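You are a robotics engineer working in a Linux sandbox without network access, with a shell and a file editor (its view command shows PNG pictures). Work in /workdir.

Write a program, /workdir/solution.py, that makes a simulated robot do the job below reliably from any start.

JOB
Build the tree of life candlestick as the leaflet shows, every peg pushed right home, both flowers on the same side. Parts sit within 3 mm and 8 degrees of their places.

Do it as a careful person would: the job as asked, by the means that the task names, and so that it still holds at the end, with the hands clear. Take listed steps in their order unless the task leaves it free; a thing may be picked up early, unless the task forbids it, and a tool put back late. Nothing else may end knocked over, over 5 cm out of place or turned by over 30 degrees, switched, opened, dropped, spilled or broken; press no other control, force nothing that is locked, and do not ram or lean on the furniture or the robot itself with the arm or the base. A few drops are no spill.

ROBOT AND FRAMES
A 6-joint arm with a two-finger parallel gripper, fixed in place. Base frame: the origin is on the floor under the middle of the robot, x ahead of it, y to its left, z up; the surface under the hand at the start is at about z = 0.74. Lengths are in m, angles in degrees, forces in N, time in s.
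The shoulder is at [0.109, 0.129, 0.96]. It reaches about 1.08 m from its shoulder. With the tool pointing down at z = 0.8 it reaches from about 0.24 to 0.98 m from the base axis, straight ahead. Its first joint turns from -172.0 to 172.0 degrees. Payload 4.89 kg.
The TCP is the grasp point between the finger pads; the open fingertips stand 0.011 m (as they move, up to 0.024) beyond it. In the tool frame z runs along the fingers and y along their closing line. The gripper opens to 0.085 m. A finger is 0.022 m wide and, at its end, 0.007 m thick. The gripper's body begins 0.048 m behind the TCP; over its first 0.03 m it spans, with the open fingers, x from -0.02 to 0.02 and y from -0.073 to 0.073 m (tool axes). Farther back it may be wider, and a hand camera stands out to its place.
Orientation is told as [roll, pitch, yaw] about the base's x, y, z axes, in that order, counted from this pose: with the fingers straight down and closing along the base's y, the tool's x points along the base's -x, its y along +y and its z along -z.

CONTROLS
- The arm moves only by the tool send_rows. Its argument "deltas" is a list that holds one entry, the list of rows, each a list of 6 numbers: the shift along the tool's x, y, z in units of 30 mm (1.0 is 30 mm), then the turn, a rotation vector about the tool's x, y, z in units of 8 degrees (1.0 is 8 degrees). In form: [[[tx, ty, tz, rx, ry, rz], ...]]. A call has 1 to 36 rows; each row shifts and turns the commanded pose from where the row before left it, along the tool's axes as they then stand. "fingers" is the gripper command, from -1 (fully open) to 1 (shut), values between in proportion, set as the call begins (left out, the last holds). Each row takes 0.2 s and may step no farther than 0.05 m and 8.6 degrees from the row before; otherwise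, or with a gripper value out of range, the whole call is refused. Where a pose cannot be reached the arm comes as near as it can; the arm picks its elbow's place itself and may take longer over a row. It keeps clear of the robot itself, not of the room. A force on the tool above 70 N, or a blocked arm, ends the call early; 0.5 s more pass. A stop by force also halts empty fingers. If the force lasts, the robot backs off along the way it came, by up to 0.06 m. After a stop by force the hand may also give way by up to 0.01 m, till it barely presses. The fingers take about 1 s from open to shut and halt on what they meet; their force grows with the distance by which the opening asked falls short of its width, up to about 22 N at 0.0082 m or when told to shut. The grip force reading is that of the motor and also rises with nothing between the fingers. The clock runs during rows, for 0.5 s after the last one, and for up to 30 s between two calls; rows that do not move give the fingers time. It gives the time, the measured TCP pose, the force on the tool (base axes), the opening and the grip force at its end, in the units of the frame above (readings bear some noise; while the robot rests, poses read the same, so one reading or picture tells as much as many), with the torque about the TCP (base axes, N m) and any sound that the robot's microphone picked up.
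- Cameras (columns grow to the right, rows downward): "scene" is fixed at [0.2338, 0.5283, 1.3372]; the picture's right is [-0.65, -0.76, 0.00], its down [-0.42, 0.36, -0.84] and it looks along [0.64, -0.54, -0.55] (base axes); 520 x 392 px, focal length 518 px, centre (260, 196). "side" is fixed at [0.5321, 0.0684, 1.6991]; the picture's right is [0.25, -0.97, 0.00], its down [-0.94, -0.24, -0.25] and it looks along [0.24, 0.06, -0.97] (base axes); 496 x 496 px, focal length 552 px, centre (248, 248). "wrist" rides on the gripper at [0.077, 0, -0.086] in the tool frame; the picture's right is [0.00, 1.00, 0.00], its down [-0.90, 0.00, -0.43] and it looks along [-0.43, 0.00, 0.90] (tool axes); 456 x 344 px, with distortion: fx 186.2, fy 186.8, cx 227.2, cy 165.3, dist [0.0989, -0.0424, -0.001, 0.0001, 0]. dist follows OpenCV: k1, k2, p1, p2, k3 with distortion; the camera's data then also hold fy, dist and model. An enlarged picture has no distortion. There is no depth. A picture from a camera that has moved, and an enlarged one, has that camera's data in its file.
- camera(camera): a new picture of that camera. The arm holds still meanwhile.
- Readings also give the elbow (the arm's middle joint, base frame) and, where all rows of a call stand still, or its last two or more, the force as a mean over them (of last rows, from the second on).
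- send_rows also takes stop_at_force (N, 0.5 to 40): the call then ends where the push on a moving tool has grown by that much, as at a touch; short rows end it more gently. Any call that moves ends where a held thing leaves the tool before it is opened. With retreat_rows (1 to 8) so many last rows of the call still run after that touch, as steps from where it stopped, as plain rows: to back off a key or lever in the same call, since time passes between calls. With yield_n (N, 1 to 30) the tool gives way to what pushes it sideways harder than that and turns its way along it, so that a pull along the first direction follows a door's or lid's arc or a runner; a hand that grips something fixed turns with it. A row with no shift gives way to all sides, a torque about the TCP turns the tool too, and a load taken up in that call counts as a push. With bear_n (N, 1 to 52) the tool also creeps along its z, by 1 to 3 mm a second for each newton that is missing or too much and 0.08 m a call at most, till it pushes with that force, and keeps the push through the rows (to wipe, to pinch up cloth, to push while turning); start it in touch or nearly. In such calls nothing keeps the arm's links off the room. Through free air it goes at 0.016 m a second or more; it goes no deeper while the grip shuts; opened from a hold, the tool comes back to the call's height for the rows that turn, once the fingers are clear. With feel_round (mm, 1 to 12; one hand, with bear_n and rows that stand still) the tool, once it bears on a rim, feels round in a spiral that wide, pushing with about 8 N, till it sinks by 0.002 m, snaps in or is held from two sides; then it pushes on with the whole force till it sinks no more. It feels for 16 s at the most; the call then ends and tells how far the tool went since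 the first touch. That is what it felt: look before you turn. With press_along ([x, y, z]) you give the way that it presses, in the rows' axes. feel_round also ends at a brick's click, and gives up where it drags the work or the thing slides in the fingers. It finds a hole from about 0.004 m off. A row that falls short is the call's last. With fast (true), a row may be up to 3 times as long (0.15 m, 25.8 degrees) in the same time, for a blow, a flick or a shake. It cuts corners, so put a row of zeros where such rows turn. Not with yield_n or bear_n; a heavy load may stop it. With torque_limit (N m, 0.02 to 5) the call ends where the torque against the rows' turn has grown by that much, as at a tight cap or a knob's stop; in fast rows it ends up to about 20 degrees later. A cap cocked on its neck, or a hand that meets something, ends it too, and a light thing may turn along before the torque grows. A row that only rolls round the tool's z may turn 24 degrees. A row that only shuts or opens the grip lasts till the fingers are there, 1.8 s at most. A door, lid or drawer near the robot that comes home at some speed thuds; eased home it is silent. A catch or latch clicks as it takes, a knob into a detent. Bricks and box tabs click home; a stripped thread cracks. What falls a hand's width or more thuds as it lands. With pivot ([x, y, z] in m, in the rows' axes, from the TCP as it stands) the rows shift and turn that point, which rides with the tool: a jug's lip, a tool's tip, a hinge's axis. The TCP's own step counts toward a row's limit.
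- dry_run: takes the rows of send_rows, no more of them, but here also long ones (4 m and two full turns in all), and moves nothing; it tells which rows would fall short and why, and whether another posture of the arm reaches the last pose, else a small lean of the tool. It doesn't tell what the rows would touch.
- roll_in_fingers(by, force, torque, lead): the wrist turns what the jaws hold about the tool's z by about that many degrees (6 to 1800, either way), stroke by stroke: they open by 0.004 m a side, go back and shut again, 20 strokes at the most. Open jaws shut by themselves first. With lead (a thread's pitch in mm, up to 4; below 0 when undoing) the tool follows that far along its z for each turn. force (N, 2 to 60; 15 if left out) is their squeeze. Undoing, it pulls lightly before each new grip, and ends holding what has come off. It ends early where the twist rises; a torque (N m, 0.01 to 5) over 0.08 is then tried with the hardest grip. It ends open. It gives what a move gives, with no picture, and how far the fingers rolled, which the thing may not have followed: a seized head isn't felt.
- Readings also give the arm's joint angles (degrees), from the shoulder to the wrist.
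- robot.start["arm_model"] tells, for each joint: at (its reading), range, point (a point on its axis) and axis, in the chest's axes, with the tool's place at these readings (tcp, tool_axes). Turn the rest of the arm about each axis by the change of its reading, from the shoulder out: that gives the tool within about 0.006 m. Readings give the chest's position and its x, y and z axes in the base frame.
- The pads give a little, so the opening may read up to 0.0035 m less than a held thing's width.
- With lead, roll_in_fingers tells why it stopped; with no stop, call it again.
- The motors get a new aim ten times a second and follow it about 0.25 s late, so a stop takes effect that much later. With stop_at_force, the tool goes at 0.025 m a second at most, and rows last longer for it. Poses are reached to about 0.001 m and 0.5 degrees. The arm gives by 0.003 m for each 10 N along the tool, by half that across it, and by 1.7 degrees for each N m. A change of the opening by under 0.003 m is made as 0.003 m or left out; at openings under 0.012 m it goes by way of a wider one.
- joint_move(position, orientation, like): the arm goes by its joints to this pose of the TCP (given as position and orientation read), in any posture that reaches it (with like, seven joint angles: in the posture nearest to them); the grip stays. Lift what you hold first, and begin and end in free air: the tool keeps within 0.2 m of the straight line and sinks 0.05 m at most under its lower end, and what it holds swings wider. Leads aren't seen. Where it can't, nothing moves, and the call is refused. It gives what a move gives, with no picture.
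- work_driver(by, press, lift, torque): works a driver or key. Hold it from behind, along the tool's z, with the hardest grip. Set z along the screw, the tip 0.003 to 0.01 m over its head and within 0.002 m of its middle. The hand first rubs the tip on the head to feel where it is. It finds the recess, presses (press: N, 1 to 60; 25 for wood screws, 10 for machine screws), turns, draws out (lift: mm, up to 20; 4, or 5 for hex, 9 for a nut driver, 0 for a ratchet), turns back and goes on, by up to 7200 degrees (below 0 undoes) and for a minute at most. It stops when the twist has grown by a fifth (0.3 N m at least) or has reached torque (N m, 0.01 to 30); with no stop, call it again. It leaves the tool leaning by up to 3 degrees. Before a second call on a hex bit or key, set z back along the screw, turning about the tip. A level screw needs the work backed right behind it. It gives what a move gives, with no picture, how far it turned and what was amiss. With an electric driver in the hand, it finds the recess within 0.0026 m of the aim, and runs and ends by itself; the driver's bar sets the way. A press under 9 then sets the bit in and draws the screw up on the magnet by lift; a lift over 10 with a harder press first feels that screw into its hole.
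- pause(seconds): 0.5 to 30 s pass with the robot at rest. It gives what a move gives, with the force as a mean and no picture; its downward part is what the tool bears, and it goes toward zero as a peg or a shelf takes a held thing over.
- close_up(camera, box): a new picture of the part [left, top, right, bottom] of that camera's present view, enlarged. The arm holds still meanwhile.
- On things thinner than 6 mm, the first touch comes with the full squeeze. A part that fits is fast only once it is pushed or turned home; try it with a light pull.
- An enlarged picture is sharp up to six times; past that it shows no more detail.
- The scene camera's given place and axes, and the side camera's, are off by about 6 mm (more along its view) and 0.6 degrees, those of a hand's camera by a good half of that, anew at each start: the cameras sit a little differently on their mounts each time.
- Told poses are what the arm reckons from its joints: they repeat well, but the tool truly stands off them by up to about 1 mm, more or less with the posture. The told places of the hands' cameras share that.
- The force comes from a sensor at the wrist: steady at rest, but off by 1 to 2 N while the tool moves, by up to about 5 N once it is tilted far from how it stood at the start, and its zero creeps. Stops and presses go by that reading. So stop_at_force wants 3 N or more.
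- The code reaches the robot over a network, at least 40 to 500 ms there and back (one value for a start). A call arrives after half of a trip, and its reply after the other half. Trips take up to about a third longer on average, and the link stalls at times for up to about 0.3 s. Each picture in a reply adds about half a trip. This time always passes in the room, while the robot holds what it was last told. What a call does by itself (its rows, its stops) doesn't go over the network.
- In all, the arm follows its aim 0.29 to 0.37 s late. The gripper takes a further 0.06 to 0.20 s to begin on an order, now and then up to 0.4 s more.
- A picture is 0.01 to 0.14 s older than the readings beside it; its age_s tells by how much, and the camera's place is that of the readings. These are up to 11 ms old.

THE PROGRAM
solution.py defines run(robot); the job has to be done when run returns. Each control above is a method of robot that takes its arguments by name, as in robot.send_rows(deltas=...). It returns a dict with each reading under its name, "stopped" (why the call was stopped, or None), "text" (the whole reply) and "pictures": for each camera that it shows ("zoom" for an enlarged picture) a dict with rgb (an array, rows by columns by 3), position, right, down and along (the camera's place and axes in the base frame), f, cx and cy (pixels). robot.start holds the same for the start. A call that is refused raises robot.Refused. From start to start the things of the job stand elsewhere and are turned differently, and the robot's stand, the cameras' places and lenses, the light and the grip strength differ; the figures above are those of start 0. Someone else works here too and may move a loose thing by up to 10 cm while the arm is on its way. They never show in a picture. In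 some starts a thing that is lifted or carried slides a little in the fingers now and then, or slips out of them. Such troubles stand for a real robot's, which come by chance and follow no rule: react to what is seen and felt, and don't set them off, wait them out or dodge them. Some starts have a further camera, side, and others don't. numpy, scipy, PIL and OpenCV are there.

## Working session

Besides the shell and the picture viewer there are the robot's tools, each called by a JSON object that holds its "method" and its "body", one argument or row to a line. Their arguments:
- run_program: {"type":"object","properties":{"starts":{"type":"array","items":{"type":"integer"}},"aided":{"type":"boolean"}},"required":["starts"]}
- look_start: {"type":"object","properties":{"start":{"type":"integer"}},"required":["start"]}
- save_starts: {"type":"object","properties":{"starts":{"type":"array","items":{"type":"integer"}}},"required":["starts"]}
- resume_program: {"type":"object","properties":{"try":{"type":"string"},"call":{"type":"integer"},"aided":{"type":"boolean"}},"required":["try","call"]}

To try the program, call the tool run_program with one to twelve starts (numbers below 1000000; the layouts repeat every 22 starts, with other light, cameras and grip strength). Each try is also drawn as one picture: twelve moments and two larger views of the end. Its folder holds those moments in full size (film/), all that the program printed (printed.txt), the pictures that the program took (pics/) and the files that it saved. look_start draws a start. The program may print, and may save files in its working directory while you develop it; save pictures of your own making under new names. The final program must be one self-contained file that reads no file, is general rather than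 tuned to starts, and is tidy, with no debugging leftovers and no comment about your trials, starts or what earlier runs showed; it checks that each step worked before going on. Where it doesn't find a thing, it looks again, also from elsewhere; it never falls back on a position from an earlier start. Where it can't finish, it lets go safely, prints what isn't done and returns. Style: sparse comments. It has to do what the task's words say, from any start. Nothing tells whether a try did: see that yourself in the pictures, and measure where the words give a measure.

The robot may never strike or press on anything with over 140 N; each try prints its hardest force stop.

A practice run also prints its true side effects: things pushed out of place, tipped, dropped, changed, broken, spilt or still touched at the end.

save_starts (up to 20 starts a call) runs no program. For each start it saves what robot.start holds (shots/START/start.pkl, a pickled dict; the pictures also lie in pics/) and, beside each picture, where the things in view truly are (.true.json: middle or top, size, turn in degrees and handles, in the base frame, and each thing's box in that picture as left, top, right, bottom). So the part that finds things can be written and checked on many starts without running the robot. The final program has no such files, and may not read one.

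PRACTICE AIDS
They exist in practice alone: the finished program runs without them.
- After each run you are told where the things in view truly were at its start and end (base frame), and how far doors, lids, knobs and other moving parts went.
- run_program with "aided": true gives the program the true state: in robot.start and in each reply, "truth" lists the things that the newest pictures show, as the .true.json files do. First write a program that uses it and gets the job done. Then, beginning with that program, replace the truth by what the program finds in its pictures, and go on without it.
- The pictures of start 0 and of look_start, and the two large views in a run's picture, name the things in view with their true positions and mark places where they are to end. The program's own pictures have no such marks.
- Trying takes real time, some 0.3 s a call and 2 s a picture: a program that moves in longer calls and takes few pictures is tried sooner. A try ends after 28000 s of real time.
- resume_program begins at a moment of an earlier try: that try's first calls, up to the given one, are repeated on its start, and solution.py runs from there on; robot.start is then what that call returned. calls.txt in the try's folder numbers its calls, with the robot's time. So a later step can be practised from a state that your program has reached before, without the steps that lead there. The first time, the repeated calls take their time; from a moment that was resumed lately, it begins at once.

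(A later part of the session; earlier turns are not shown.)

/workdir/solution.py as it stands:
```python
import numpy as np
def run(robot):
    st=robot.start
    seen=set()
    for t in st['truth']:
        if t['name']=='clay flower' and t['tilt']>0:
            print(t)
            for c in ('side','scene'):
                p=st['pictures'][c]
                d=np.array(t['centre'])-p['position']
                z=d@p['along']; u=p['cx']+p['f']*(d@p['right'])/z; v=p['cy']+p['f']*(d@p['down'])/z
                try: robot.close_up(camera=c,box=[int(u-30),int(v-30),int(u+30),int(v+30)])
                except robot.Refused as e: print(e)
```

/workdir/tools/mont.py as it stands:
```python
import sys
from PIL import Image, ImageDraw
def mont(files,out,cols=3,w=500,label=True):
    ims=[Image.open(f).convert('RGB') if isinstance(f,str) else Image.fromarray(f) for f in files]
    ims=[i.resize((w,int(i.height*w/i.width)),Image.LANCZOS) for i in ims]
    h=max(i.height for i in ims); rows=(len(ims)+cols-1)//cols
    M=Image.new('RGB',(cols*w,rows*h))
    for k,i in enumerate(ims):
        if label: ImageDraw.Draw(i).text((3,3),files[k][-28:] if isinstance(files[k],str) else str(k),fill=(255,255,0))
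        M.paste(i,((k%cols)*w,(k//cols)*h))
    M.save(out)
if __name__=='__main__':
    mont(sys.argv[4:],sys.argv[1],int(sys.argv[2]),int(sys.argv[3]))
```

View /workdir/view/a.png

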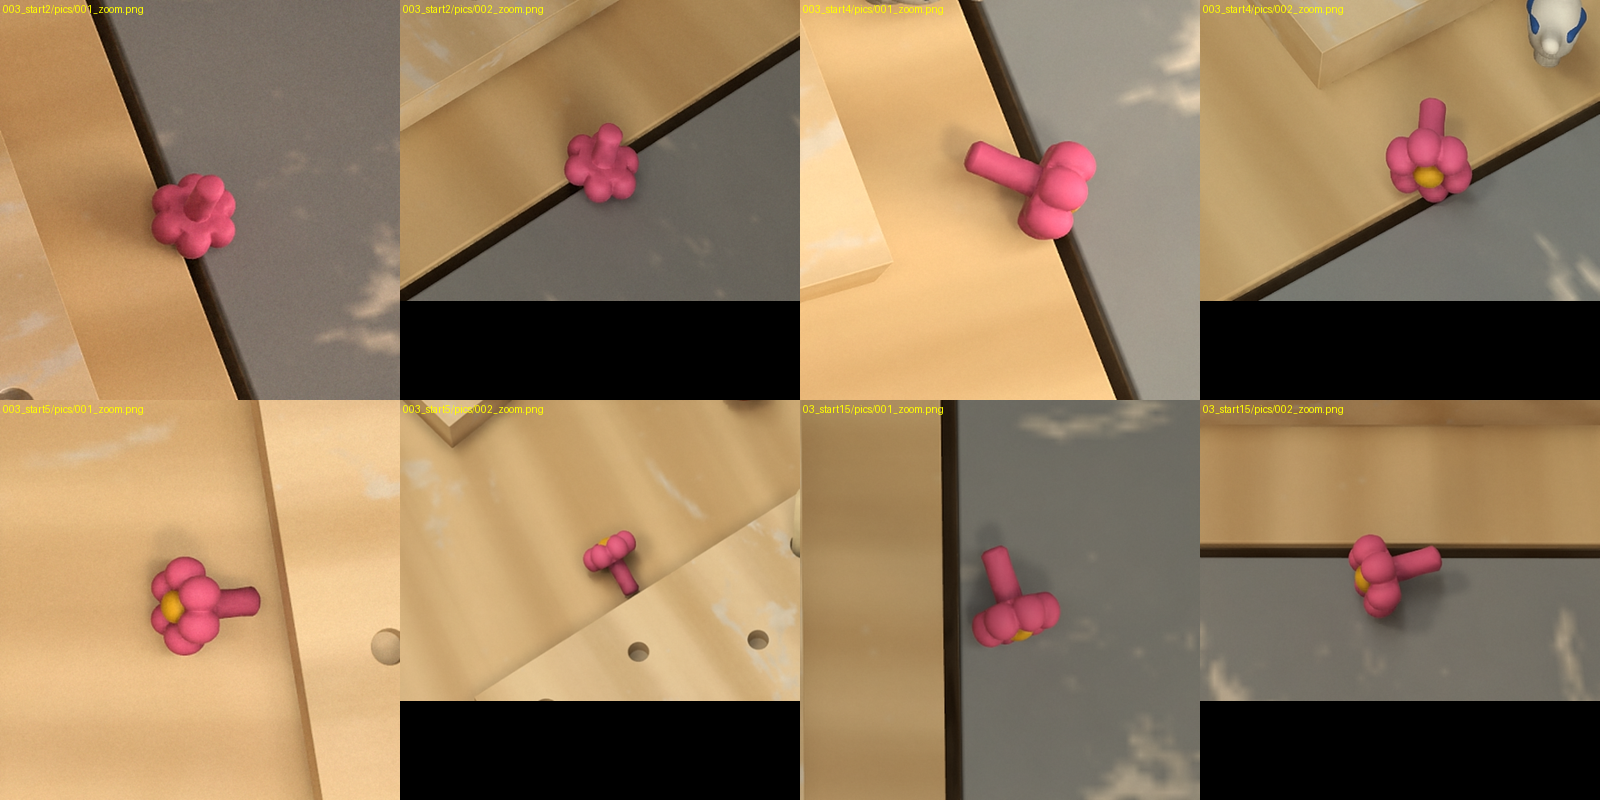

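```bash
cd /workdir; cat runs/002_start0/pics/013_zoom.json; echo; mkdir -p dev; cat > dev/x0.py <<'E'
import numpy as np, pickle, time
from scipy.spatial.transform import Rotation as Rot
DOWN=np.diag([-1.,1.,-1.])
def pose(R,p):
    T=np.eye(4);T[:3,:3]=R;T[:3,3]=p;return T
def rv(v): return Rot.from_rotvec(v).as_matrix()
def rz(d): return rv([0,0,np.radians(d)])
def ry(d): return rv([0,np.radians(d),0])
def rx(d): return rv([np.radians(d),0,0])
def read(r): return pose(Rot.from_euler('xyz',r['orientation'],degrees=True).as_matrix()@DOWN,r['position'])
def rows(A,B,step=.045,turn=8.):
    d=B[:3,3]-A[:3,3]; w=Rot.from_matrix(A[:3,:3].T@B[:3,:3]).as_rotvec()
    n=max(1,int(np.ceil(max(np.linalg.norm(d)/step,np.degrees(np.linalg.norm(w))/turn))))
    return [list(map(float,np.r_[(A[:3,:3]@rv(w*i/n)).T@d/n/.03,np.degrees(w)/n/8])) for i in range(n)]
class Arm:
    def __init__(s,robot):
        s.r=robot; s.last=robot.start; s.cmd=read(s.last); s.log=[]
    @property
    def T(s): return read(s.last)
    def go(s,B,step=.045,turn=8.,hold=0,show=True,base=None,**k):
        rs=rows(s.cmd if base is None else base,B,step,turn)+[[0.]*6]*hold
        for i in range(0,len(rs),36):
            s.last=s.r.send_rows(deltas=[rs[i:i+36]],**k)
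            if s.last['stopped']: break
        s.cmd=B.copy()
        if s.last['stopped']: s.cmd=s.T
        if show: s.say(B)
        return s.last
    def say(s,B=None,tag=''):
        r=s.last;T=s.T
        e='' if B is None else f"err {np.round((T[:3,3]-B[:3,3])*1e3,1)} {np.round(np.degrees(Rot.from_matrix(T[:3,:3]@B[:3,:3].T).as_rotvec()),2)}"
        print(tag,f"t={r['clock']}",r['position'],r['orientation'],e,'F',r['wrist_force'],'M',r['ft_torque'],'w',r['grip_width'],r['finger_force'],r['stopped'] or '',[l for l in r['text'].split('\n') if l.split(':')[0] not in KEYS] or '')
    def grip(s,w,n=1):
        s.last=s.r.send_rows(deltas=[[[0.]*6]*n],fingers=float(np.clip(1-2*w/.085,-1,1))); s.say(tag='grip')
    def zoom(s,P,half,tag=''):
        T=s.T; c=T[:3,:3].T@(np.array(P)-T[:3,3])-[.077,0,-.086]
        x,y,z=c[1],c@[-.903,0,-.429],c@[-.429,0,.903]
        x/=z;y/=z;r2=x*x+y*y;k=1+.0989*r2-.0424*r2*r2
        u,v=227.2+186.2*x*k,165.3+186.8*y*k; h=186*half/z*np.sqrt(1+r2)
        h=max(h,28.7);w=h*456/344
        r=s.r.close_up(camera='wrist',box=[int(u-w),int(v-h),int(u+w),int(v+h)])
        s.log.append(dict(tag=tag,T=T,pic=r['pictures']['zoom'],w=s.last['grip_width'],q=s.last['joint angles']))
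        return r
    def pic(s,cam='wrist',tag=''):
        r=s.r.camera(camera=cam); s.log.append(dict(tag=tag,T=s.T,pic=r['pictures'][cam],w=s.last['grip_width'],q=s.last['joint angles'])); return r
    def save(s): pickle.dump(s.log,open('log.pkl','wb'))
KEYS={'clock','position','orientation','wrist_force','ft_torque','grip_width','finger_force','joint angles','elbow','chest position','chest axes'}
def truth(r,name): return [t for t in r['truth'] if name in t['name']]
def view(P,yaw,tilt,dist):
    R=rz(yaw)@ry(-tilt)@DOWN
    a=np.array([-.429,0,.903]); a=ry(8)@a
    return pose(R,np.array(P)-R@(np.array([.077,0,-.086])+a*dist))
E
cat dev/x0.py > solution.py; cat >> solution.py <<'E'
def run(robot):
    a=Arm(robot); st=robot.start
    F=np.array(truth(st,'foot')[0]['centre'])
    t=time.time()
    r=a.go(view(F,0,0,.25)); print(list(r), list(r['pictures']), time.time()-t)
    r=a.pic(); print({k:v for k,v in r['pictures']['wrist'].items() if k!='rgb'}, r['text'],list(r))
    r=a.zoom(F,.06,'foot'); print({k:v for k,v in r['pictures']['zoom'].items() if k!='rgb'}, r['text'],time.time()-t)
    a.pic('scene')
    for yaw,tilt,d in [(0,-15,.25),(0,20,.25),(-60,0,.25),(-120,0,.25),(-120,-20,.25),(0,0,.25),(60,0,.25),(120,0,.25),(120,-20,.25),(60,-20,.25),(0,0,.32)]:
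        a.go(view(F,yaw,tilt,d)); a.zoom(F,.06,'foot')
    for w in (.085,.06,.04,.026,.012,0):
        a.grip(w); a.pic(tag='fingers')
    a.pic('scene'); a.pic('side')
    a.save()
    print(robot.dry_run(deltas=[[[-20,0,0,0,0,0]]])['text'])
E
```

```text
{"position": [0.5321, 0.0684, 1.6991], "right": [0.2494, -0.9684, 0.0], "down": [-0.9372, -0.2413, -0.252], "along": [0.2441, 0.0628, -0.9677], "f": 2738.8, "cx": 89.3, "cy": 560.5, "age_s": 0.054}
```

{"method": "run_program", "body": {
  "starts": [8],
  "aided": true
}}

```text
start 8: the program ran to its end; ended at 51 s after 41 calls; force stops 0; side effects: none; picture: runs/004_start8/film.png
truly, at the start (base frame, m): candlestick foot middle [0.862, 0.034, 0.755], turned -4.0 degrees; clay trunk middle [0.787, -0.132, 0.802], turned 59.0 degrees; clay bough middle [0.614, 0.088, 0.784], turned 40.0 degrees; clay wreath middle [0.683, 0.071, 0.809], turned 40.0 degrees; clay bird middle [0.7, -0.096, 0.758], turned 179.0 degrees; candle socket middle [0.776, 0.149, 0.753], turned -10.0 degrees; candle middle [0.983, -0.07, 0.78], turned -52.0 degrees; clay flower middle [0.757, -0.197, 0.754], turned 145.0 degrees; candle socket middle [0.707, -0.224, 0.753], turned 66.0 degrees; candle middle [1.015, -0.111, 0.78], turned -52.0 degrees; clay flower middle [0.828, -0.232, 0.754], turned -112.0 degrees; pegged painting block middle [0.633, 0.065, 0.756], turned -50.0 degrees; incense packet middle [0.477, 0.117, 0.749], turned 41.0 degrees; clay ash dish middle [0.552, 0.191, 0.748], turned -45.0 degrees; brown mailer right inner wall middle [0.427, 0.216, 0.741], turned to 0.0 degrees (shut 90.0, open 0.0); brown mailer right wall top middle [0.403, 0.241, 0.741], turned to 0.0 degrees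 (shut 90.0, open 0.0)
truly, at the end (base frame, m): candlestick foot middle [0.862, 0.034, 0.755], turned -4.0 degrees; clay trunk middle [0.787, -0.132, 0.802], turned 59.0 degrees; clay bough middle [0.614, 0.088, 0.784], turned 40.0 degrees; clay wreath middle [0.683, 0.071, 0.809], turned 40.0 degrees; clay bird middle [0.7, -0.096, 0.758], turned 179.0 degrees; candle socket middle [0.776, 0.149, 0.753], turned -10.0 degrees; candle middle [0.983, -0.07, 0.78], turned -52.0 degrees; clay flower middle [0.757, -0.197, 0.754], turned 145.0 degrees; candle socket middle [0.707, -0.224, 0.753], turned 66.0 degrees; candle middle [1.015, -0.111, 0.78], turned -52.0 degrees; clay flower middle [0.828, -0.232, 0.754], turned -112.0 degrees; candlestick leaflet middle [1.03, 0.16, 0.873], turned -49.0 degrees; drilled painting block middle [0.942, -0.135, 0.749], turned -52.0 degrees; pegged painting block middle [0.633, 0.065, 0.756], turned -50.0 degrees; clay ash dish middle [0.552, 0.191, 0.748], turned -45.0 degrees; incense packet middle [0.477, 0.117, 0.749], turned 41.0 degrees
truly, parts that move: brown mailer right inner wall turns from 90 (shut) to 0 (open) degrees: 0 at the start, 0 to 0 on the way, 0 at the end; brown mailer right wall top turns from 90 (shut) to 0 (open) degrees: 0 at the start, 0 to 0 on the way, 0 at the end
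urn about the tool's z of: [180.0, -160.0]"]
 t=25.0 [0.8593, 0.0362, 0.9073] [-1.1, -0.5, 60.1] err [-3.8  0.3 -0.2] [-0.12 -1.2   0.1 ] F [0.6, -0.1, 0.3] M [0.02, 0.09, 0.0] w 0.0853 0.1  ["joints allow a turn about the tool's z of: [240.0, -100.0]"]
 t=28.2 [0.8568, 0.0367, 0.9067] [-0.9, 0.6, 120.0] err [-4.1  0.8 -0.8] [-0.07 -1.08  0.  ] F [0.1, 0.0, 0.4] M [0.02, 0.02, 0.0] w 0.0853 0.1  ["joints allow a turn about the tool's z of: [300.0, -40.0]"]
 t=30.4 [0.8307, 0.082, 0.8967] [-1.3, 20.5, 119.6] err [-4.2  1.  -0.8] [ 0.17 -1.31  0.05] F [-0.2, -0.6, 0.5] M [0.14, -0.03, 0.03] w 0.0853 0.0  ["joints allow a turn about the tool's z of: [290.0, -50.0]"]
 t=33.6 [0.8849, 0.0812, 0.8976] [-1.4, 19.3, 59.5] err [-4.2  0.2  0.1] [-0.06 -1.49 -0.03] F [0.5, -0.6, -0.6] M [0.03, 0.09, -0.04] w 0.0853 0.0  ["joints allow a turn about the tool's z of: [230.0, -110.0]"]
 t=36.7 [0.8374, 0.0348, 0.9739] [0.0, -1.2, 0.1] err [-5.9  0.8 -0.4] [ 0.  -1.2  0.1] F [0.2, 0.0, -0.4] M [0.0, 0.04, -0.02] w 0.0853 0.1  ["joints allow a turn about the tool's z of: [180.0, -160.0]"]
grip t=38.5 [0.8373, 0.0349, 0.9737] [-0.1, -1.2, 0.2]  F [0.1, 0.2, -0.4] M [-0.01, 0.02, -0.02] w 0.0853 0.0  ['mean force: [0.0, 0.17, -0.02]', "joints allow a turn about the tool's z of: [180.0, -160.0]"]
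grip t=40.8 [0.8373, 0.0349, 0.9738] [-0.1, -1.2, 0.2]  F [0.0, 0.2, 0.1] M [-0.02, 0.01, -0.03] w 0.0605 0.0  ['mean force: [0.05, 0.16, -0.03]', "joints allow a turn about the tool's z of: [180.0, -160.0]"]
grip t=42.9 [0.8373, 0.0349, 0.9738] [-0.1, -1.2, 0.2]  F [0.0, 0.1, 0.1] M [0.0, 0.03, -0.02] w 0.0405 0.2  ['mean force: [0.02, 0.19, -0.03]', "joints allow a turn about the tool's z of: [180.0, -160.0]"]
grip t=45.3 [0.8373, 0.0349, 0.9738] [-0.1, -1.2, 0.2]  F [0.1, 0.5, -0.1] M [-0.05, 0.03, -0.03] w 0.0258 0.0  ['mean force: [0.0, 0.2, -0.06]', "joints allow a turn about the tool's z of: [180.0, -160.0]"]
grip t=47.3 [0.8373, 0.0349, 0.9738] [-0.1, -1.2, 0.2]  F [0.1, 0.3, -0.1] M [-0.03, 0.04, -0.03] w 0.0119 0.0  ['mean force: [0.07, 0.16, -0.08]', "joints allow a turn about the tool's z of: [180.0, -160.0]"]
grip t=49.2 [0.8374, 0.0349, 0.9739] [-0.1, -1.2, 0.2]  F [-0.3, 0.3, -0.2] M [-0.03, -0.02, -0.02] w 0.0 18.5  ['mean force: [0.1, 0.14, -0.11]', "joints allow a turn about the tool's z of: [180.0, -160.0]"]
would fall short: row 1 (row 1: joint 3 at its end (1 is at the shoulder); short by 0.486 m and 0.0 degrees; no clear posture reaches the last pose from here)
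```

```bash
cd /workdir; cut -c1-420 runs/004_start8/printed.txt | head -14; ls runs/004_start8; cat runs/004_start8/calls.txt | head -5 | cut -c1-300; python3 - <<'E'
import pickle,sys
sys.path.insert(0,'tools')
from mont import mont
L=pickle.load(open('runs/004_start8/log.pkl','rb'))
mont([l['pic']['rgb'] for l in L][:2]+[l['pic']['rgb'] for l in L][2::2]+[L[-2]['pic']['rgb']],'view/a.png',4,456)
E
```

```text
 t=2.5 [0.8644, 0.0351, 0.9079] [-0.1, 0.3, 0.0] err [0.2 1.1 0.4] [-0.1  0.3  0. ] F [0.0, 0.1, 0.5] M [-0.01, 0.01, 0.0] w 0.0853 0.0  ["joints allow a turn about the tool's z of: [180.0, -160.0]"]
['stopped', 'text', 'clock', 'position', 'orientation', 'wrist_force', 'ft_torque', 'grip_width', 'finger_force', 'joint angles', 'elbow', "joints allow a turn about the tool's z of", 'chest position', 'chest axes', 'truth', 'pictures'] [] 1.087921142578125
{'position': array([0.7871, 0.0352, 0.9927]), 'right': array([5.e-04, 1.e+00, 4.e-04]), 'down': array([ 9.029e-01, -6.000e-04,  4.298e-01]), 'along': array([ 4.298e-01,  1.000e-04, -9.029e-01]), 'f': 186.2, 'cx': 227.2, 'cy': 165.3, 'fy': 186.8, 'dist': array([ 0.0989, -0.0424, -0.001 ,  0.0001,  0.    ]), 'model': 'radial', 'age_s': 0.041} taken ['stopped', 'text', 'taken', 'truth', 'pictures']
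{'position': array([0.7871, 0.0351, 0.9929]), 'right': array([6.e-04, 1.e+00, 4.e-04]), 'down': array([ 9.025e-01, -6.000e-04,  4.307e-01]), 'along': array([ 4.307e-01,  1.000e-04, -9.025e-01]), 'f': 714.7, 'cx': 232.5, 'cy': 273.9, 'age_s': 0.04} 3.84 times; it has an f, cx and cy of its own 2.648836851119995
 t=5.7 [0.9003, 0.0346, 0.902] [0.0, 13.5, 0.0] err [-3.3  0.6  0.3] [ 0.  -1.5  0. ] F [0.7, 0.5, -0.1] M [-0.08, 0.12, 0.01] w 0.0853 0.0  ['out of reach, approached as far as the arm can: row 2 (row 2: the arm is stretched; short by 0.004 m and 1.0 degrees)', "joints allow a turn about the tool's z of: [180.0, -160.0]"]
 t=8.4 [0.808, 0.0342, 0.8976] [-0.2, -21.5, 0.0] err [-3.9  0.2 -1.4] [-0.19 -1.5  -0.07] F [-0.3, 0.0, 1.1] M [0.03, 0.01, 0.0] w 0.0853 0.1  ["joints allow a turn about the tool's z of: [180.0, -160.0]"]
 t=11.7 [0.8591, 0.0324, 0.9069] [1.2, -0.6, -59.9] err [-4.   0.3 -0.6] [ 0.08 -1.34  0.11] F [-0.6, 0.0, 0.3] M [-0.03, -0.08, -0.01] w 0.0853 0.0  ["joints allow a turn about the tool's z of: [120.0, -220.0]"]
 t=14.9 [0.857, 0.0328, 0.9066] [1.3, 0.6, -120.0] err [-3.9  0.7 -0.9] [-0.13 -1.43 -0.01] F [-0.2, 0.1, 0.0] M [0.01, -0.01, -0.02] w 0.0853 0.1  ["joints allow a turn about the tool's z of: [60.0, -280.0]"]
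 t=17.1 [0.8319, -0.012, 0.8966] [1.6, 20.5, -119.3] err [-3.   1.  -0.9] [-0.31 -1.55  0.15] F [-0.1, 0.5, 0.6] M [-0.08, 0.04, -0.04] w 0.0853 0.0  ["joints allow a turn about the tool's z of: [70.0, -270.0]"]
 t=21.9 [0.8601, 0.0352, 0.9073] [0.1, -1.3, -0.1] err [-4.1  1.2 -0.2] [ 0.1 -1.3 -0.1] F [0.3, 0.0, 0.5] M [-0.01, 0.03, 0.0] w 0.0853 0.1  ["joints allow a turn about the tool's z of: [180.0, -160.0]"]
 t=25.0 [0.8593, 0.0362, 0.9073] [-1.1, -0.5, 60.1] err [-3.8  0.3 -0.2] [-0.12 -1.2   0.1 ] F [0.6, -0.1, 0.3] M [0.02, 0.09, 0.0] w 0.0853 0.1  ["joints allow a turn about the tool's z of: [240.0, -100.0]"]
 t=28.2 [0.8568, 0.0367, 0.9067] [-0.9, 0.6, 120.0] err [-4.1  0.8 -0.8] [-0.07 -1.08  0.  ] F [0.1, 0.0, 0.4] M [0.02, 0.02, 0.0] w 0.0853 0.1  ["joints allow a turn about the tool's z of: [300.0, -40.0]"]
 t=30.4 [0.8307, 0.082, 0.8967] [-1.3, 20.5, 119.6] err [-4.2  1.  -0.8] [ 0.17 -1.31  0.05] F [-0.2, -0.6, 0.5] M [0.14, -0.03, 0.03] w 0.0853 0.0  ["joints allow a turn about the tool's z of: [290.0, -50.0]"]
 t=33.6 [0.8849, 0.0812, 0.8976] [-1.4, 19.3, 59.5] err [-4.2  0.2  0.1] [-0.06 -1.49 -0.03] F [0.5, -0.6, -0.6] M [0.03, 0.09, -0.04] w 0.0853 0.0  ["joints allow a turn about the tool's z of: [230.0, -110.0]"]
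calls.txt
film
film.png
log.pkl
pics
printed.txt
solution.py
1 2.5 s send_rows
2 2.8 s camera
3 3.3 s close_up
4 3.9 s camera
5 5.7 s send_rows
```

View /workdir/view/a.png

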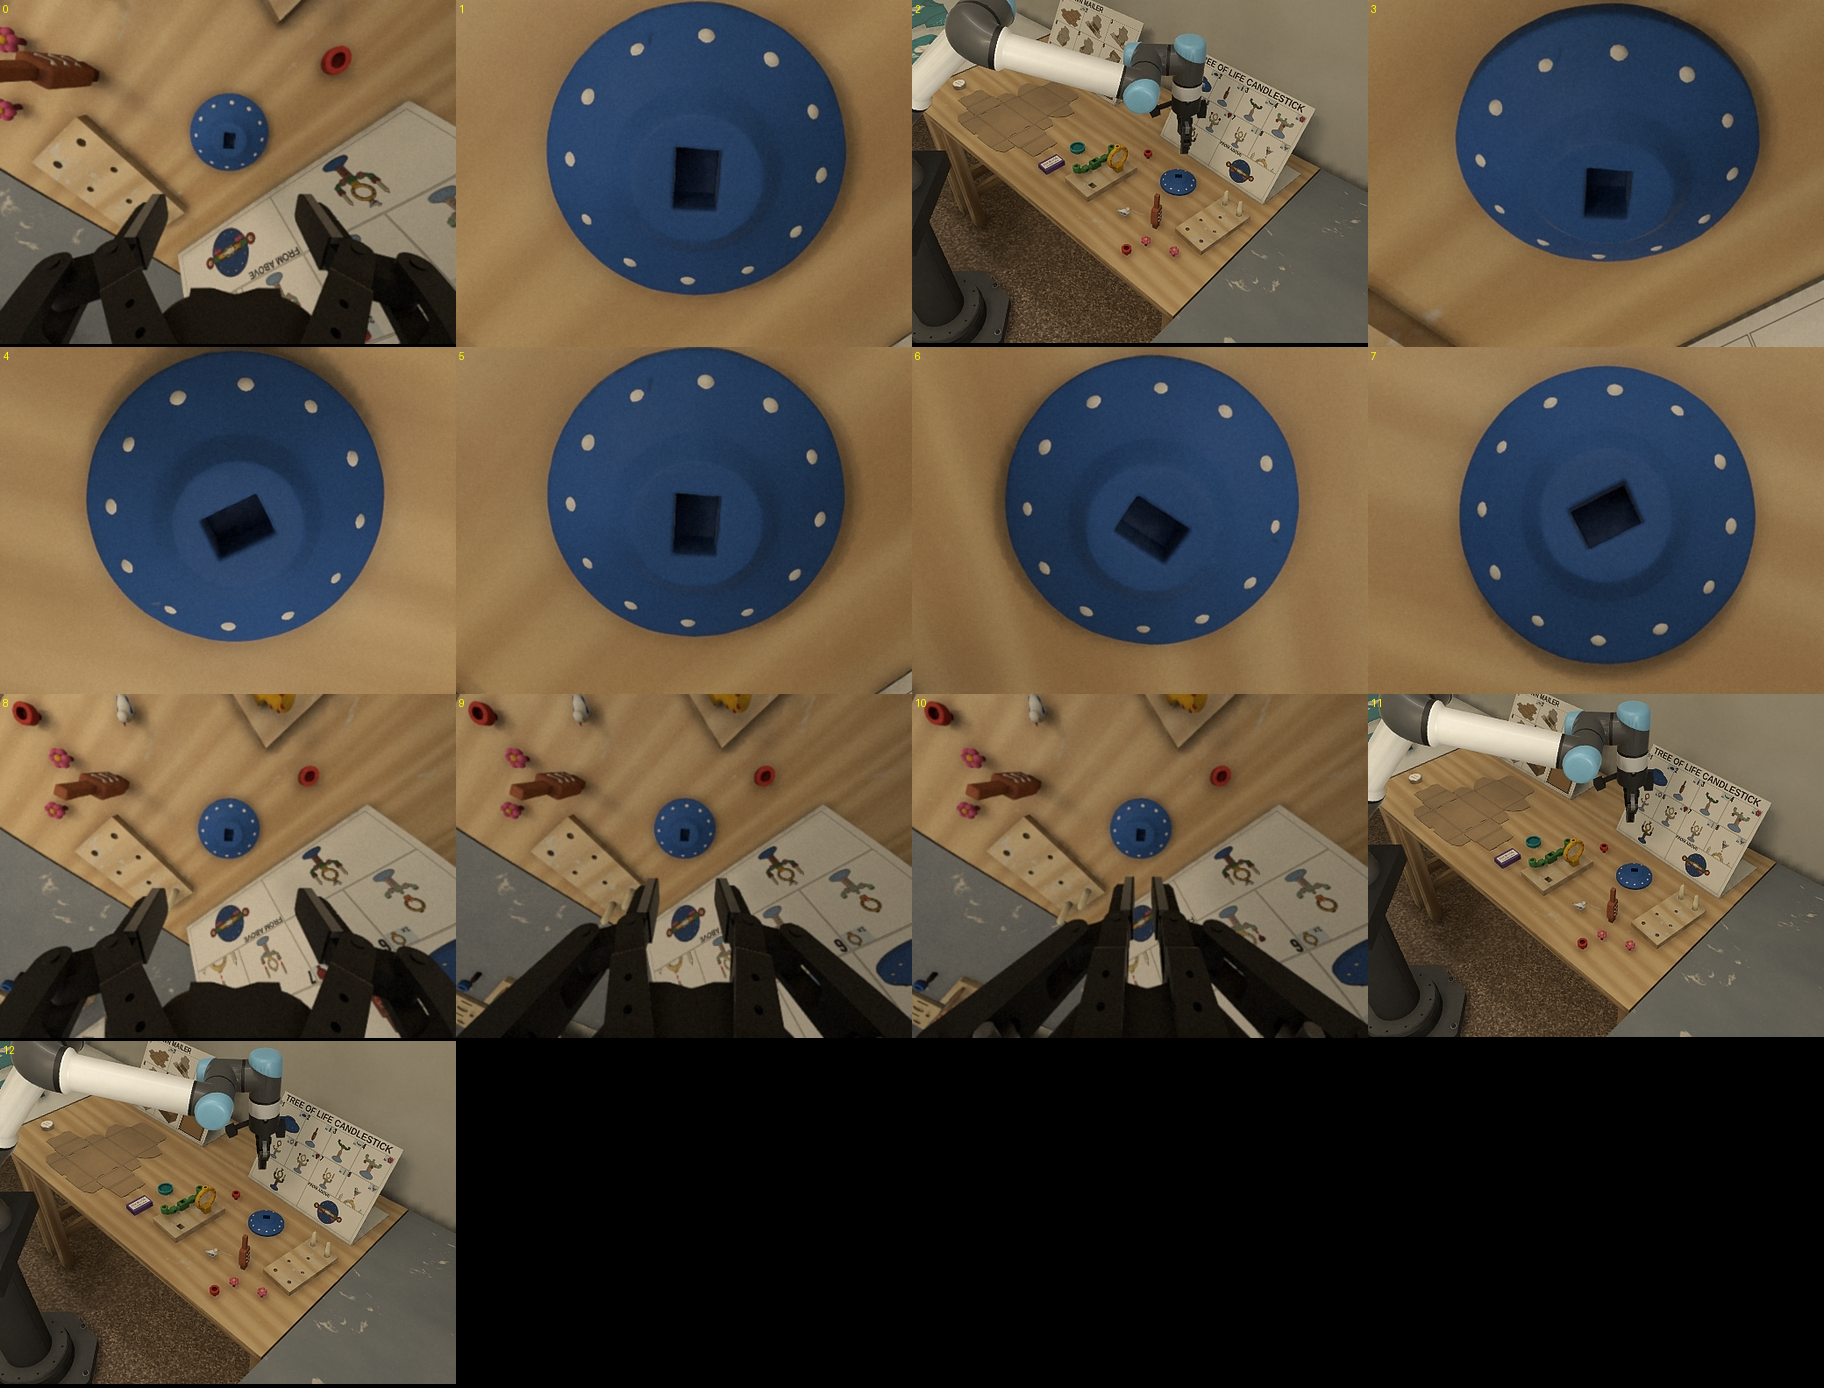

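```bash
cd /workdir; cat > dev/cal0.py <<'E'
import pickle,sys,numpy as np,cv2
sys.path.insert(0,'dev')
from x0 import *
from scipy.optimize import least_squares
np.set_printoptions(precision=4,suppress=True,linewidth=160)
def campose(p): 
    R=np.c_[p['right'],p['down'],p['along']]; U,_,V=np.linalg.svd(R); return pose(U@V,p['position'])
M=[]
for s in range(20):
    d=pickle.load(open(f'shots/{s}/start.pkl','rb')); am=d['arm_model']
    X=np.linalg.inv(read(d))@campose(d['pictures']['wrist']); M.append(np.r_[X[:3,3]*1e3,X[:3,2],X[:3,0]])
M=np.array(M);print(M.mean(0),M.std(0))
L=pickle.load(open('runs/004_start8/log.pkl','rb'))
for l in L:
    if 'position' in l['pic'] and l['pic']['rgb'].shape[1]==456:
        X=np.linalg.inv(l['T'])@campose(l['pic']); print(l['tag'],X[:3,3]*1e3,X[:3,2],X[:3,0])
obs=[]
F=np.array([.862,.034,.74])
def proj(C,p,P):
    c=(P-C[:3,3])@C[:3,:3]; return c[:,:2]/c[:,2:]*p['f']+[p['cx'],p['cy']]
for l in L:
    if l['tag']!='foot':continue
    im=l['pic']['rgb'].astype(np.float32)
    blue=(im[...,2]>im[...,0]*1.3).astype(np.uint8)
    n,lab,st,ce=cv2.connectedComponentsWithStats(1-cv2.morphologyEx(blue,cv2.MORPH_CLOSE,np.ones((3,3))))
    pts=[]
    for i in range(1,n):
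        if 20<st[i,4]<400 and im[lab==i][:,0].mean()>70:
            m=cv2.dilate((lab==i).astype(np.uint8),np.ones((5,5)))>0
            r=im[...,0][m]; w=np.clip((r-np.percentile(r,10))/(np.percentile(r,75)-np.percentile(r,10)),0,1)
            yy,xx=np.nonzero(m); pts.append([(xx@w)/w.sum()+.5,(yy@w)/w.sum()+.5])
    pts=np.array(pts); C=campose(l['pic']); p=l['pic']
    ray=np.c_[(pts-[p['cx'],p['cy']])/p['f'],np.ones(len(pts))]@C[:3,:3].T
    P=C[:3,3]+ray*((.752-C[2,3])/ray[:,2])[:,None]; d=P-P.mean(0)
    k=np.round((np.degrees(np.arctan2(d[:,1],d[:,0]))+4)/30).astype(int)%12
    print(len(pts),P.mean(0),np.linalg.norm(d,axis=1).mean(),np.round(np.degrees(np.arctan2(d[:,1],d[:,0]))+4-30*k)%360)
    if len(pts)==12: obs.append((C,p,pts,k))
def res(x):
    D=pose(rv(x[3:6]),x[:3]); P=x[6:].reshape(12,3)
    return np.concatenate([(proj(C@D,p,P[k])-pts).ravel() for C,p,pts,k in obs])
a=np.radians(np.arange(12)*30-4)
x0=np.r_[np.zeros(6),(F+np.c_[.045*np.cos(a),.045*np.sin(a),0*a+.012]).ravel()]
r=least_squares(res,x0,x_scale=1e-3);x=r.x
print('he',x[:3]*1e3,np.degrees(x[3:6]),'rms',r.fun.std()); P=x[6:].reshape(12,3);c=P.mean(0);print(c,np.linalg.norm(P-c,axis=1)*1e3,(P[:,2]-.74)*1e3,np.degrees(np.arctan2(*(P-c)[:,1::-1].T))%30)
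print(r.fun.reshape(-1,12,2).mean(1).T,r.fun.reshape(-1,12,2).std(1).T)
E
python3 dev/cal0.py
```

```text
[ 76.7456   0.024  -84.9734  -0.43     0.0001   0.9028   0.       1.      -0.0001] [0.5414 0.7038 0.2631 0.0011 0.0007 0.0005 0.001  0.     0.0005]
 [ 77.743   -0.0473 -84.3941] [-0.4345  0.0017  0.9007] [-0.0005  1.     -0.0021]
foot [ 77.744   -0.1476 -84.594 ] [-0.4354  0.0017  0.9002] [-0.0005  1.     -0.0021]
foot [ 77.4901  -0.1    -85.8833] [-0.43    0.0006  0.9028] [-0.0004  1.     -0.0009]
foot [ 77.3473   0.1016 -85.4978] [-0.43   -0.0001  0.9028] [-0.0014  1.     -0.0005]
foot [ 78.0306  -0.562  -84.8521] [-0.434   0.0017  0.9009] [-0.0005  1.     -0.0022]
foot [ 76.3424  -0.3879 -85.7361] [-0.4278  0.0014  0.9039] [ 0.0003  1.     -0.0014]
foot [ 75.9297  -1.0148 -85.4799] [-0.4282  0.0001  0.9037] [ 0.0001  1.     -0.0001]
foot [ 77.5843  -0.3899 -85.2829] [-0.4321  0.0015  0.9018] [-0.0004  1.     -0.0018]
foot [ 76.7615   0.7431 -85.4031] [-0.4319 -0.0022  0.9019] [-0.0016  1.      0.0016]
foot [ 76.6789   0.6035 -85.7218] [-0.4302 -0.003   0.9028] [0.0001 1.     0.0034]
foot [ 76.3509   0.3141 -85.3966] [-0.4288 -0.0007  0.9034] [0.0001 1.     0.0008]
foot [ 76.2567   0.5965 -85.5412] [-0.4313  0.0006  0.9022] [ 0.0008  1.     -0.0003]
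foot [ 77.2358   0.2379 -85.0362] [-0.4324 -0.0007  0.9017] [0.0002 1.     0.0008]
fingers [ 77.1332   0.2268 -85.1346] [-0.432   0.0002  0.9019] [-0.0011  1.     -0.0008]
fingers [ 77.1353   0.227  -85.0346] [-0.432   0.0002  0.9019] [-0.0011  1.     -0.0008]
fingers [ 77.0353   0.2267 -85.0325] [-0.4321  0.0002  0.9018] [-0.0011  1.     -0.0008]
fingers [ 77.0353   0.2267 -85.0325] [-0.4321  0.0003  0.9018] [-0.001   1.     -0.0008]
fingers [ 77.0353   0.2267 -85.0325] [-0.4321  0.0003  0.9018] [-0.001   1.     -0.0008]
fingers [ 77.1353   0.227  -85.0346] [-0.4321  0.0003  0.9018] [-0.001   1.     -0.0008]
12 [0.8609 0.0378 0.752 ] 0.04391787255517718 [0. 0. 0. 0. 0. 0. 0. 0. 0. 0. 0. 0.]
12 [0.8608 0.0377 0.752 ] 0.043928172337913206 [0. 0. 0. 0. 0. 0. 0. 0. 0. 0. 0. 0.]
11 [0.8573 0.0378 0.752 ] 0.043734987668514365 [  0.   3. 357.   5. 356.   5. 355.   4. 356.   3. 358.]
12 [0.8634 0.0368 0.752 ] 0.043857418281735276 [0. 0. 0. 0. 0. 0. 0. 0. 0. 0. 0. 0.]
12 [0.8641 0.0338 0.752 ] 0.0438435437097329 [0. 0. 0. 0. 0. 0. 0. 0. 0. 0. 0. 0.]
12 [0.8637 0.0342 0.752 ] 0.043932671115035016 [0. 0. 0. 0. 0. 0. 0. 0. 0. 0. 0. 0.]
12 [0.8606 0.0375 0.752 ] 0.043915135168541765 [0. 0. 0. 0. 0. 0. 0. 0. 0. 0. 0. 0.]
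12 [0.8588 0.0359 0.752 ] 0.043920000906169265 [0. 0. 0. 0. 0. 0. 0. 0. 0. 0. 0. 0.]
12 [0.859 0.033 0.752] 0.0438581456140773 [0. 0. 0. 0. 0. 0. 0. 0. 0. 0. 0. 0.]
12 [0.8592 0.0326 0.752 ] 0.04387231247766744 [0. 0. 0. 0. 0. 0. 0. 0. 0. 0. 0. 0.]
12 [0.8586 0.0359 0.752 ] 0.04387159866235104 [0. 0. 0. 0. 0. 0. 0. 0. 0. 0. 0. 0.]
12 [0.8613 0.0375 0.752 ] 0.04404039961558117 [0. 0. 0. 0. 0. 0. 0. 0. 0. 0. 0. 0.]
he [-3.4634  2.7027 -2.5628] [ 0.3666  0.371  -1.5119] rms 0.40623272822135065
[0.8612 0.0349 0.7524] [44.4079 44.4339 44.1075 44.3577 44.2377 44.2682 44.3842 44.4909 44.1308 44.3323 44.376  44.3378] [12.4924 12.4729 12.3989 12.4456 12.3774 12.3535 12.3597 12.4042 12.4074 12.4463 12.4751 12.4084] [27.61   27.715  27.8399 27.7812 27.7506 27.6867 27.5093 27.6549 27.7299 27.7632 27.7695 27.7014]
[[-0.3097  0.0332  0.0249 -0.4475  0.904   0.5051  0.2904 -0.3051 -0.4469 -0.1903 -0.04  ]
 [-0.2741 -0.34    0.336   0.1105 -0.0554  0.4065 -0.4163 -0.0403  0.8459 -0.5043 -0.0523]] [[0.0762 0.0622 0.0663 0.1111 0.0801 0.0718 0.0941 0.0915 0.0733 0.0629 0.0668]
 [0.0641 0.1093 0.1523 0.2056 0.1428 0.0732 0.0788 0.1107 0.0832 0.0737 0.0809]]
```

```bash
cd /workdir; cat >> dev/cal0.py <<'E'
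print('--- with readings')
Ts=[l['T'] for l in L if l['tag']=='foot']; del Ts[2]
X0=pose(np.c_[[0,1,0],[-.9028,0,-.43],[-.43,0,.9028]],[.0767,0,-.085])
obs0=obs; obs=[(T@X0,)+o[1:] for T,o in zip(Ts,obs0)]
r=least_squares(res,x0,x_scale=1e-3);x=r.x
print('he',x[:3]*1e3,np.degrees(x[3:6]),'rms',r.fun.std())
print(r.fun.reshape(-1,12,2).mean(1).T)
for l,in zip(L):
    if l['tag']=='foot': print(l['q'])
E
python3 dev/cal0.py | tail -18
```

```text
 [-0.2741 -0.34    0.336   0.1105 -0.0554  0.4065 -0.4163 -0.0403  0.8459 -0.5043 -0.0523]] [[0.0762 0.0622 0.0663 0.1111 0.0801 0.0718 0.0941 0.0915 0.0733 0.0629 0.0668]
 [0.0641 0.1093 0.1523 0.2056 0.1428 0.0732 0.0788 0.1107 0.0832 0.0737 0.0809]]
--- with readings
he [-2.8464  2.8202 -9.7476] [ 0.1126  0.1456 -1.1574] rms 0.6797644314981629
[[-0.0811 -0.3138  0.0753  0.6362 -0.6685 -0.0269  0.1363 -0.7507 -0.0136  1.0766 -0.0561]
 [ 0.9754 -1.7669  0.2605 -0.1489  0.6447 -0.0309  0.2928 -0.7731 -0.5329  1.0851 -0.0099]]
[-7.1, 47.8, 0.0, 56.2, 103.8, 90.1, -7.1]
[-6.4, 72.2, 0.0, 7.3, 66.1, 91.5, -6.2]
[-8.7, 33.5, 0.0, 92.0, 146.8, 87.0, -8.0]
[-7.4, 46.1, 0.0, 60.0, 107.4, 89.8, 52.5]
[-7.3, 45.7, 0.0, 60.7, 107.8, 89.9, 112.6]
[-17.1, 39.1, 0.0, 77.9, 123.1, 70.3, 103.5]
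[-7.2, 46.2, 0.0, 59.6, 107.1, 89.7, -7.1]
[-7.0, 46.2, 0.0, 59.7, 107.1, 89.9, -67.1]
[-7.1, 45.9, 0.0, 60.3, 107.3, 89.9, -127.1]
[1.5, 41.1, 0.0, 75.6, 127.9, 107.4, -120.1]
[1.3, 61.6, 0.0, 31.4, 83.7, 107.1, -57.1]
[-7.4, 40.4, 0.0, 59.8, 101.5, 89.9, -7.4]
```

```bash
cd /workdir; cat >> dev/x0.py <<'E'
X0=pose(np.c_[[0,1,0],[-.9028,0,-.43],[-.43,0,.9028]],[.0767,0,-.085])
def campose(p):
    U,_,V=np.linalg.svd(np.c_[p['right'],p['down'],p['along']]); return pose(U@V,p['position'])
def ik(T):
    W=T[:3,3]-.242*T[:3,2]-[.06,0,.96]; d=np.hypot(W[0],W[1])
    q1=np.degrees(np.arctan2(W[1],W[0])-np.arcsin(.134/d)); rho=np.sqrt(d*d-.134**2)
    f,a,b=Rot.from_matrix(rz(-q1)@T[:3,:3]@DOWN).as_euler('YXZ',degrees=True)
    r,z=rho-.1*np.cos(np.radians(f)),W[2]+.1*np.sin(np.radians(f))
    c=(r*r+z*z-.425**2-.392**2)/(2*.425*.392)
    if c>.985: return None
    e=np.arccos(c); s=np.arctan2(r,z)-np.arctan2(.392*np.sin(e),.425+.392*c)
    return np.array([q1,np.degrees(s),np.degrees(e),np.degrees(s+e)-f,90-a,-b])
def fixzoom(a,cam,P,half,tag):
    p=a.r.start['pictures'][cam]; d=np.array(P)-p['position']; z=d@p['along']
    u=p['cx']+p['f']*(d@p['right'])/z; v=p['cy']+p['f']*(d@p['down'])/z; h=p['f']*half/z
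    try: r=a.r.close_up(camera=cam,box=[int(u-h),int(v-h),int(u+h),int(v+h)])
    except a.r.Refused as e: print(e); return
    a.log.append(dict(tag=tag,T=a.T,pic=r['pictures']['zoom'],w=a.last['grip_width'],q=a.last['joint angles'],cam=cam))
def camerr(a):
    T=campose(a.log[-1]['pic'])@np.linalg.inv(X0); B=a.cmd
    print('   cam-cmd',np.round((T[:3,3]-B[:3,3])*1e3,1),np.round(np.degrees(Rot.from_matrix(T[:3,:3]@B[:3,:3].T).as_rotvec()),2),'read-cmd',np.round((a.T[:3,3]-B[:3,3])*1e3,1),a.last['stopped'] or '', 'SHORT' if 'reach' in a.last['text'] else '')
E
sed -i "s/'chest axes'}/'chest axes',\"joints allow a turn about the tool's z of\"}/" dev/x0.py
cat dev/x0.py > solution.py; cat >> solution.py <<'E'
def run(robot):
    a=Arm(robot); st=robot.start
    a.cmd=campose(st['pictures']['wrist'])@np.linalg.inv(X0)
    G=np.array([.70,-.08,.93])
    for yaw in (0,90):
        a.go(pose(rz(yaw)@DOWN,G),show=False); fixzoom(a,'scene',G+[0,0,.09],.14,'hand')
    for yaw,t in ((0,-75),(90,-75)):
        a.go(pose(ry(t)@rz(yaw)@DOWN,[.72,-.1,1.1]),show=False); fixzoom(a,'side',np.array([.72,-.1,1.1])-.09*a.cmd[:3,2],.14,'hand')
    a.grip(.02); fixzoom(a,'side',np.array([.72,-.1,1.1])-.05*a.cmd[:3,2],.09,'hand'); a.grip(.085)
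    a.go(pose(DOWN,[.72,-.05,1.05]),show=False)
    F=np.array(truth(st,'foot')[0]['centre'])
    def shot(P,T,half,tag):
        if ik(T) is None: print('skip',tag); return
        a.go(T,show=False,hold=1); a.zoom(P,half,tag); camerr(a)
    for yaw,tilt,off in [(0,0,[0,0,0]),(0,0,[0,-.13,0]),(0,0,[-.05,.11,0]),(0,25,[0,0,.02]),(-90,10,[0,0,0]),(-150,0,[-.05,0,0]),(90,0,[-.02,0,0]),(60,-20,[-.04,0,0])]:
        shot(F,view(F+off,yaw,tilt,.25),.06,'foot')
    def orbit(name,i,half,views,dist):
        P=np.array(truth(st,name)[i]['centre'])
        for yaw,tilt in views:
            T=view(P,yaw,tilt,dist)
            U=a.cmd.copy();U[2,3]=max(U[2,3],.95);a.go(U,show=False)
            V=T.copy();V[2,3]=max(V[2,3],.95)
            if ik(V) is None: print('skip',name,yaw,tilt); continue
            a.go(V,show=False); print(name,yaw,tilt,T[:3,3].round(3)); shot(P,T,half,name)
    orbit('trunk',0,.07,[(59,45),(-31,45),(14,30),(0,-18)],.27)
    orbit('flower',0,.02,[(0,35),(30,35),(0,-18)],.23)
    orbit('bird',0,.025,[(0,35),(-90,35),(90,35),(0,-18)],.23)
    orbit('socket',1,.02,[(0,35),(45,35),(0,-18)],.23)
    orbit('bough',0,.07,[(-50,35),(130,35),(40,35),(-50,-18),(-50,10)],.26)
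    orbit('wreath',0,.055,[(-50,40),(130,35),(40,35),(-50,-18)],.25)
    P=np.array([.983,-.07,.78])
    for yaw in (0,-30): 
        T=view(P,yaw,35,.25);V=T.copy();V[2,3]=.97;U=a.cmd.copy();U[2,3]=.97;a.go(U,show=False);a.go(V,show=False);T[2,3]=max(T[2,3],.9);shot(P,T,.035,'candle')
    a.save()
E
```

```text
(no output)
```

{"method": "run_program", "body": {
  "starts": [8],
  "aided": true
}}

```text
start 8: the program crashed; ended at 67 s after 44 calls; force stops 0; side effects: none; picture: runs/005_start8/film.png
truly, at the start (base frame, m): candlestick foot middle [0.862, 0.034, 0.755], turned -4.0 degrees; clay trunk middle [0.787, -0.132, 0.802], turned 59.0 degrees; clay bough middle [0.614, 0.088, 0.784], turned 40.0 degrees; clay wreath middle [0.683, 0.071, 0.809], turned 40.0 degrees; clay bird middle [0.7, -0.096, 0.758], turned 179.0 degrees; candle socket middle [0.776, 0.149, 0.753], turned -10.0 degrees; candle middle [0.983, -0.07, 0.78], turned -52.0 degrees; clay flower middle [0.757, -0.197, 0.754], turned 145.0 degrees; candle socket middle [0.707, -0.224, 0.753], turned 66.0 degrees; candle middle [1.015, -0.111, 0.78], turned -52.0 degrees; clay flower middle [0.828, -0.232, 0.754], turned -112.0 degrees; pegged painting block middle [0.633, 0.065, 0.756], turned -50.0 degrees; incense packet middle [0.477, 0.117, 0.749], turned 41.0 degrees; clay ash dish middle [0.552, 0.191, 0.748], turned -45.0 degrees; brown mailer right inner wall middle [0.427, 0.216, 0.741], turned to 0.0 degrees (shut 90.0, open 0.0); brown mailer right wall top middle [0.403, 0.241, 0.741], turned to 0.0 degrees (shut 90.0, open 0.0)
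truly, at the end (base frame, m): candlestick foot middle [0.862, 0.034, 0.755], turned -4.0 degrees; clay trunk middle [0.787, -0.132, 0.802], turned 59.0 degrees; clay bough middle [0.614, 0.088, 0.784], turned 40.0 degrees; clay wreath middle [0.683, 0.071, 0.809], turned 40.0 degrees; clay bird middle [0.7, -0.096, 0.758], turned 179.0 degrees; candle socket middle [0.776, 0.149, 0.753], turned -10.0 degrees; candle middle [0.983, -0.07, 0.78], turned -52.0 degrees; clay flower middle [0.757, -0.197, 0.754], turned 145.0 degrees; candle socket middle [0.707, -0.224, 0.753], turned 66.0 degrees; candle middle [1.015, -0.111, 0.78], turned -52.0 degrees; clay flower middle [0.828, -0.232, 0.754], turned -112.0 degrees; pegged painting block middle [0.633, 0.065, 0.756], turned -50.0 degrees; clay ash dish middle [0.552, 0.191, 0.748], turned -45.0 degrees; drilled painting block middle [0.942, -0.135, 0.749], turned -52.0 degrees; incense packet middle [0.477, 0.117, 0.749], turned 41.0 degrees; candlestick leaflet middle [1.03, 0.16, 0.873], turned -49.0 degrees
truly, parts that move: brown mailer right inner wall turns from 90 (shut) to 0 (open) degrees: 0 at the start, 0 to 0 on the way, 0 at the end; brown mailer right wall top turns from 90 (shut) to 0 (open) degrees: 0 at the start, 0 to 0 on the way, 0 at the end
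grip t=16.7 [0.7208, -0.0996, 1.0995] [-74.7, -0.1, 90.0]  F [-2.5, 0.5, 3.5] M [0.05, 0.38, -0.1] w 0.0197 0.1  ['mean force: [-2.36, 0.4, 3.53]']
grip t=19.5 [0.7208, -0.0995, 1.0995] [-74.7, -0.1, 90.0]  F [-2.4, 0.5, 3.6] M [0.05, 0.4, -0.1] w 0.0853 0.0  ['mean force: [-2.36, 0.4, 3.52]']
   cam-cmd [-0.4  0.2 -0.4] [-0.19 -0.16  0.06] read-cmd [-0.   0.2 -1.1]  
   cam-cmd [-0.7  0.1 -0.6] [-0.2  -0.16  0.09] read-cmd [-0.1 -0.2 -1.1]  
   cam-cmd [-0.6  0.5 -0.3] [-0.2  -0.16  0.05] read-cmd [-0.1  0.2 -0.6]  
   cam-cmd [-1.7  0.4  0.3] [0.21 0.12 0.14] read-cmd [-0.8 -0.1  0.1]  
   cam-cmd [-0.6  0.6 -1. ] [-0.08  0.18  0.01] read-cmd [-0.3  0.4 -0.9]  
   cam-cmd [-0.5  0.4 -0.1] [0.1  0.16 0.29] read-cmd [-0.2 -0.1 -0.2]  
   cam-cmd [-24.   -3.7  -0.8] [ 2.500e-01 -7.000e-02  8.681e+01] read-cmd [-23.5  -3.9  -1.1]  SHORT
   cam-cmd [-32.1 -49.3   9.4] [ 20.75  10.92 115.52] read-cmd [-31.7 -49.3   9.1]  SHORT
trunk 59 45 [ 0.723 -0.238  0.921]
   cam-cmd [182.8 272.6  -3.3] [-34.63 -19.62 114.68] read-cmd [183.  272.5  -4.3]  SHORT
trunk -31 45 [ 0.681 -0.068  0.921]
   cam-cmd [220.1  95.2  -6. ] [  44.53   -9.34 -148.68] read-cmd [220.4  95.1  -6.4]  
trunk 14 30 [ 0.701 -0.154  0.949]
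   cam-cmd [138.7 249.9 -40.3] [  44.72   -9.06 -148.57] read-cmd [139.4 249.4 -40.4]  
trunk 0 -18 [ 0.836 -0.132  0.966]
Traceback (most recent call last):
  File "solution.py", line 98, in run
    orbit('trunk',0,.07,[(59,45),(-31,45),(14,30),(0,-18)],.27)
    ~~~~~^^^^^^^^^^^^^^^^^^^^^^^^^^^^^^^^^^^^^^^^^^^^^^^^^^^^^^
  File "solution.py", line 97, in orbit
    a.go(V,show=False); print(name,yaw,tilt,T[:3,3].round(3)); shot(P,T,half,name)
                                                               ~~~~^^^^^^^^^^^^^^^
  File "solution.py", line 87, in shot
    a.go(T,show=False,hold=1); a.zoom(P,half,tag); camerr(a)
                               ~~~~~~^^^^^^^^^^^^
  File "solution.py", line 41, in zoom
    r=s.r.close_up(camera='wrist',box=[int(u-w),int(v-h),int(u+w),int(v+h)])
Refused: 486 is not a number from 0 to 456
```

```bash
cd /workdir; ls runs/005_start8/pics/*zoom.png | head -5 | xargs python3 tools/mont.py view/a.png 3 600; for f in $(ls runs/005_start8/pics/*zoom.json | head -5); do cat $f; echo; done
```

```text
{"position": [0.7156, -0.9709, 1.7339], "right": [0.9999, -0.0123, 0.0], "down": [-0.0084, -0.6796, -0.7335], "along": [0.009, 0.7335, -0.6797], "f": 1599.2, "cx": 298.6, "cy": 311.8, "age_s": 0.031}
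{"position": [0.7156, -0.9709, 1.7339], "right": [0.9999, -0.0123, 0.0], "down": [-0.0084, -0.6796, -0.7335], "along": [0.009, 0.7335, -0.6797], "f": 1599.2, "cx": 298.6, "cy": 311.8, "age_s": 0.046}
{"position": [0.6732, -0.1758, 1.7534], "right": [0.5593, -0.829, 0.0], "down": [-0.819, -0.5526, -0.1543], "along": [0.1279, 0.0863, -0.988], "f": 1107.2, "cx": 400.2, "cy": 93.0, "age_s": 0.038}
{"position": [0.6732, -0.1758, 1.7534], "right": [0.5593, -0.829, 0.0], "down": [-0.819, -0.5526, -0.1543], "along": [0.1279, 0.0863, -0.988], "f": 1107.2, "cx": 400.2, "cy": 93.0, "age_s": 0.032}
{"position": [0.6732, -0.1758, 1.7534], "right": [0.5593, -0.829, 0.0], "down": [-0.819, -0.5526, -0.1543], "along": [0.1279, 0.0863, -0.988], "f": 1755.5, "cx": 424.5, "cy": 89.4, "age_s": 0.035}
```

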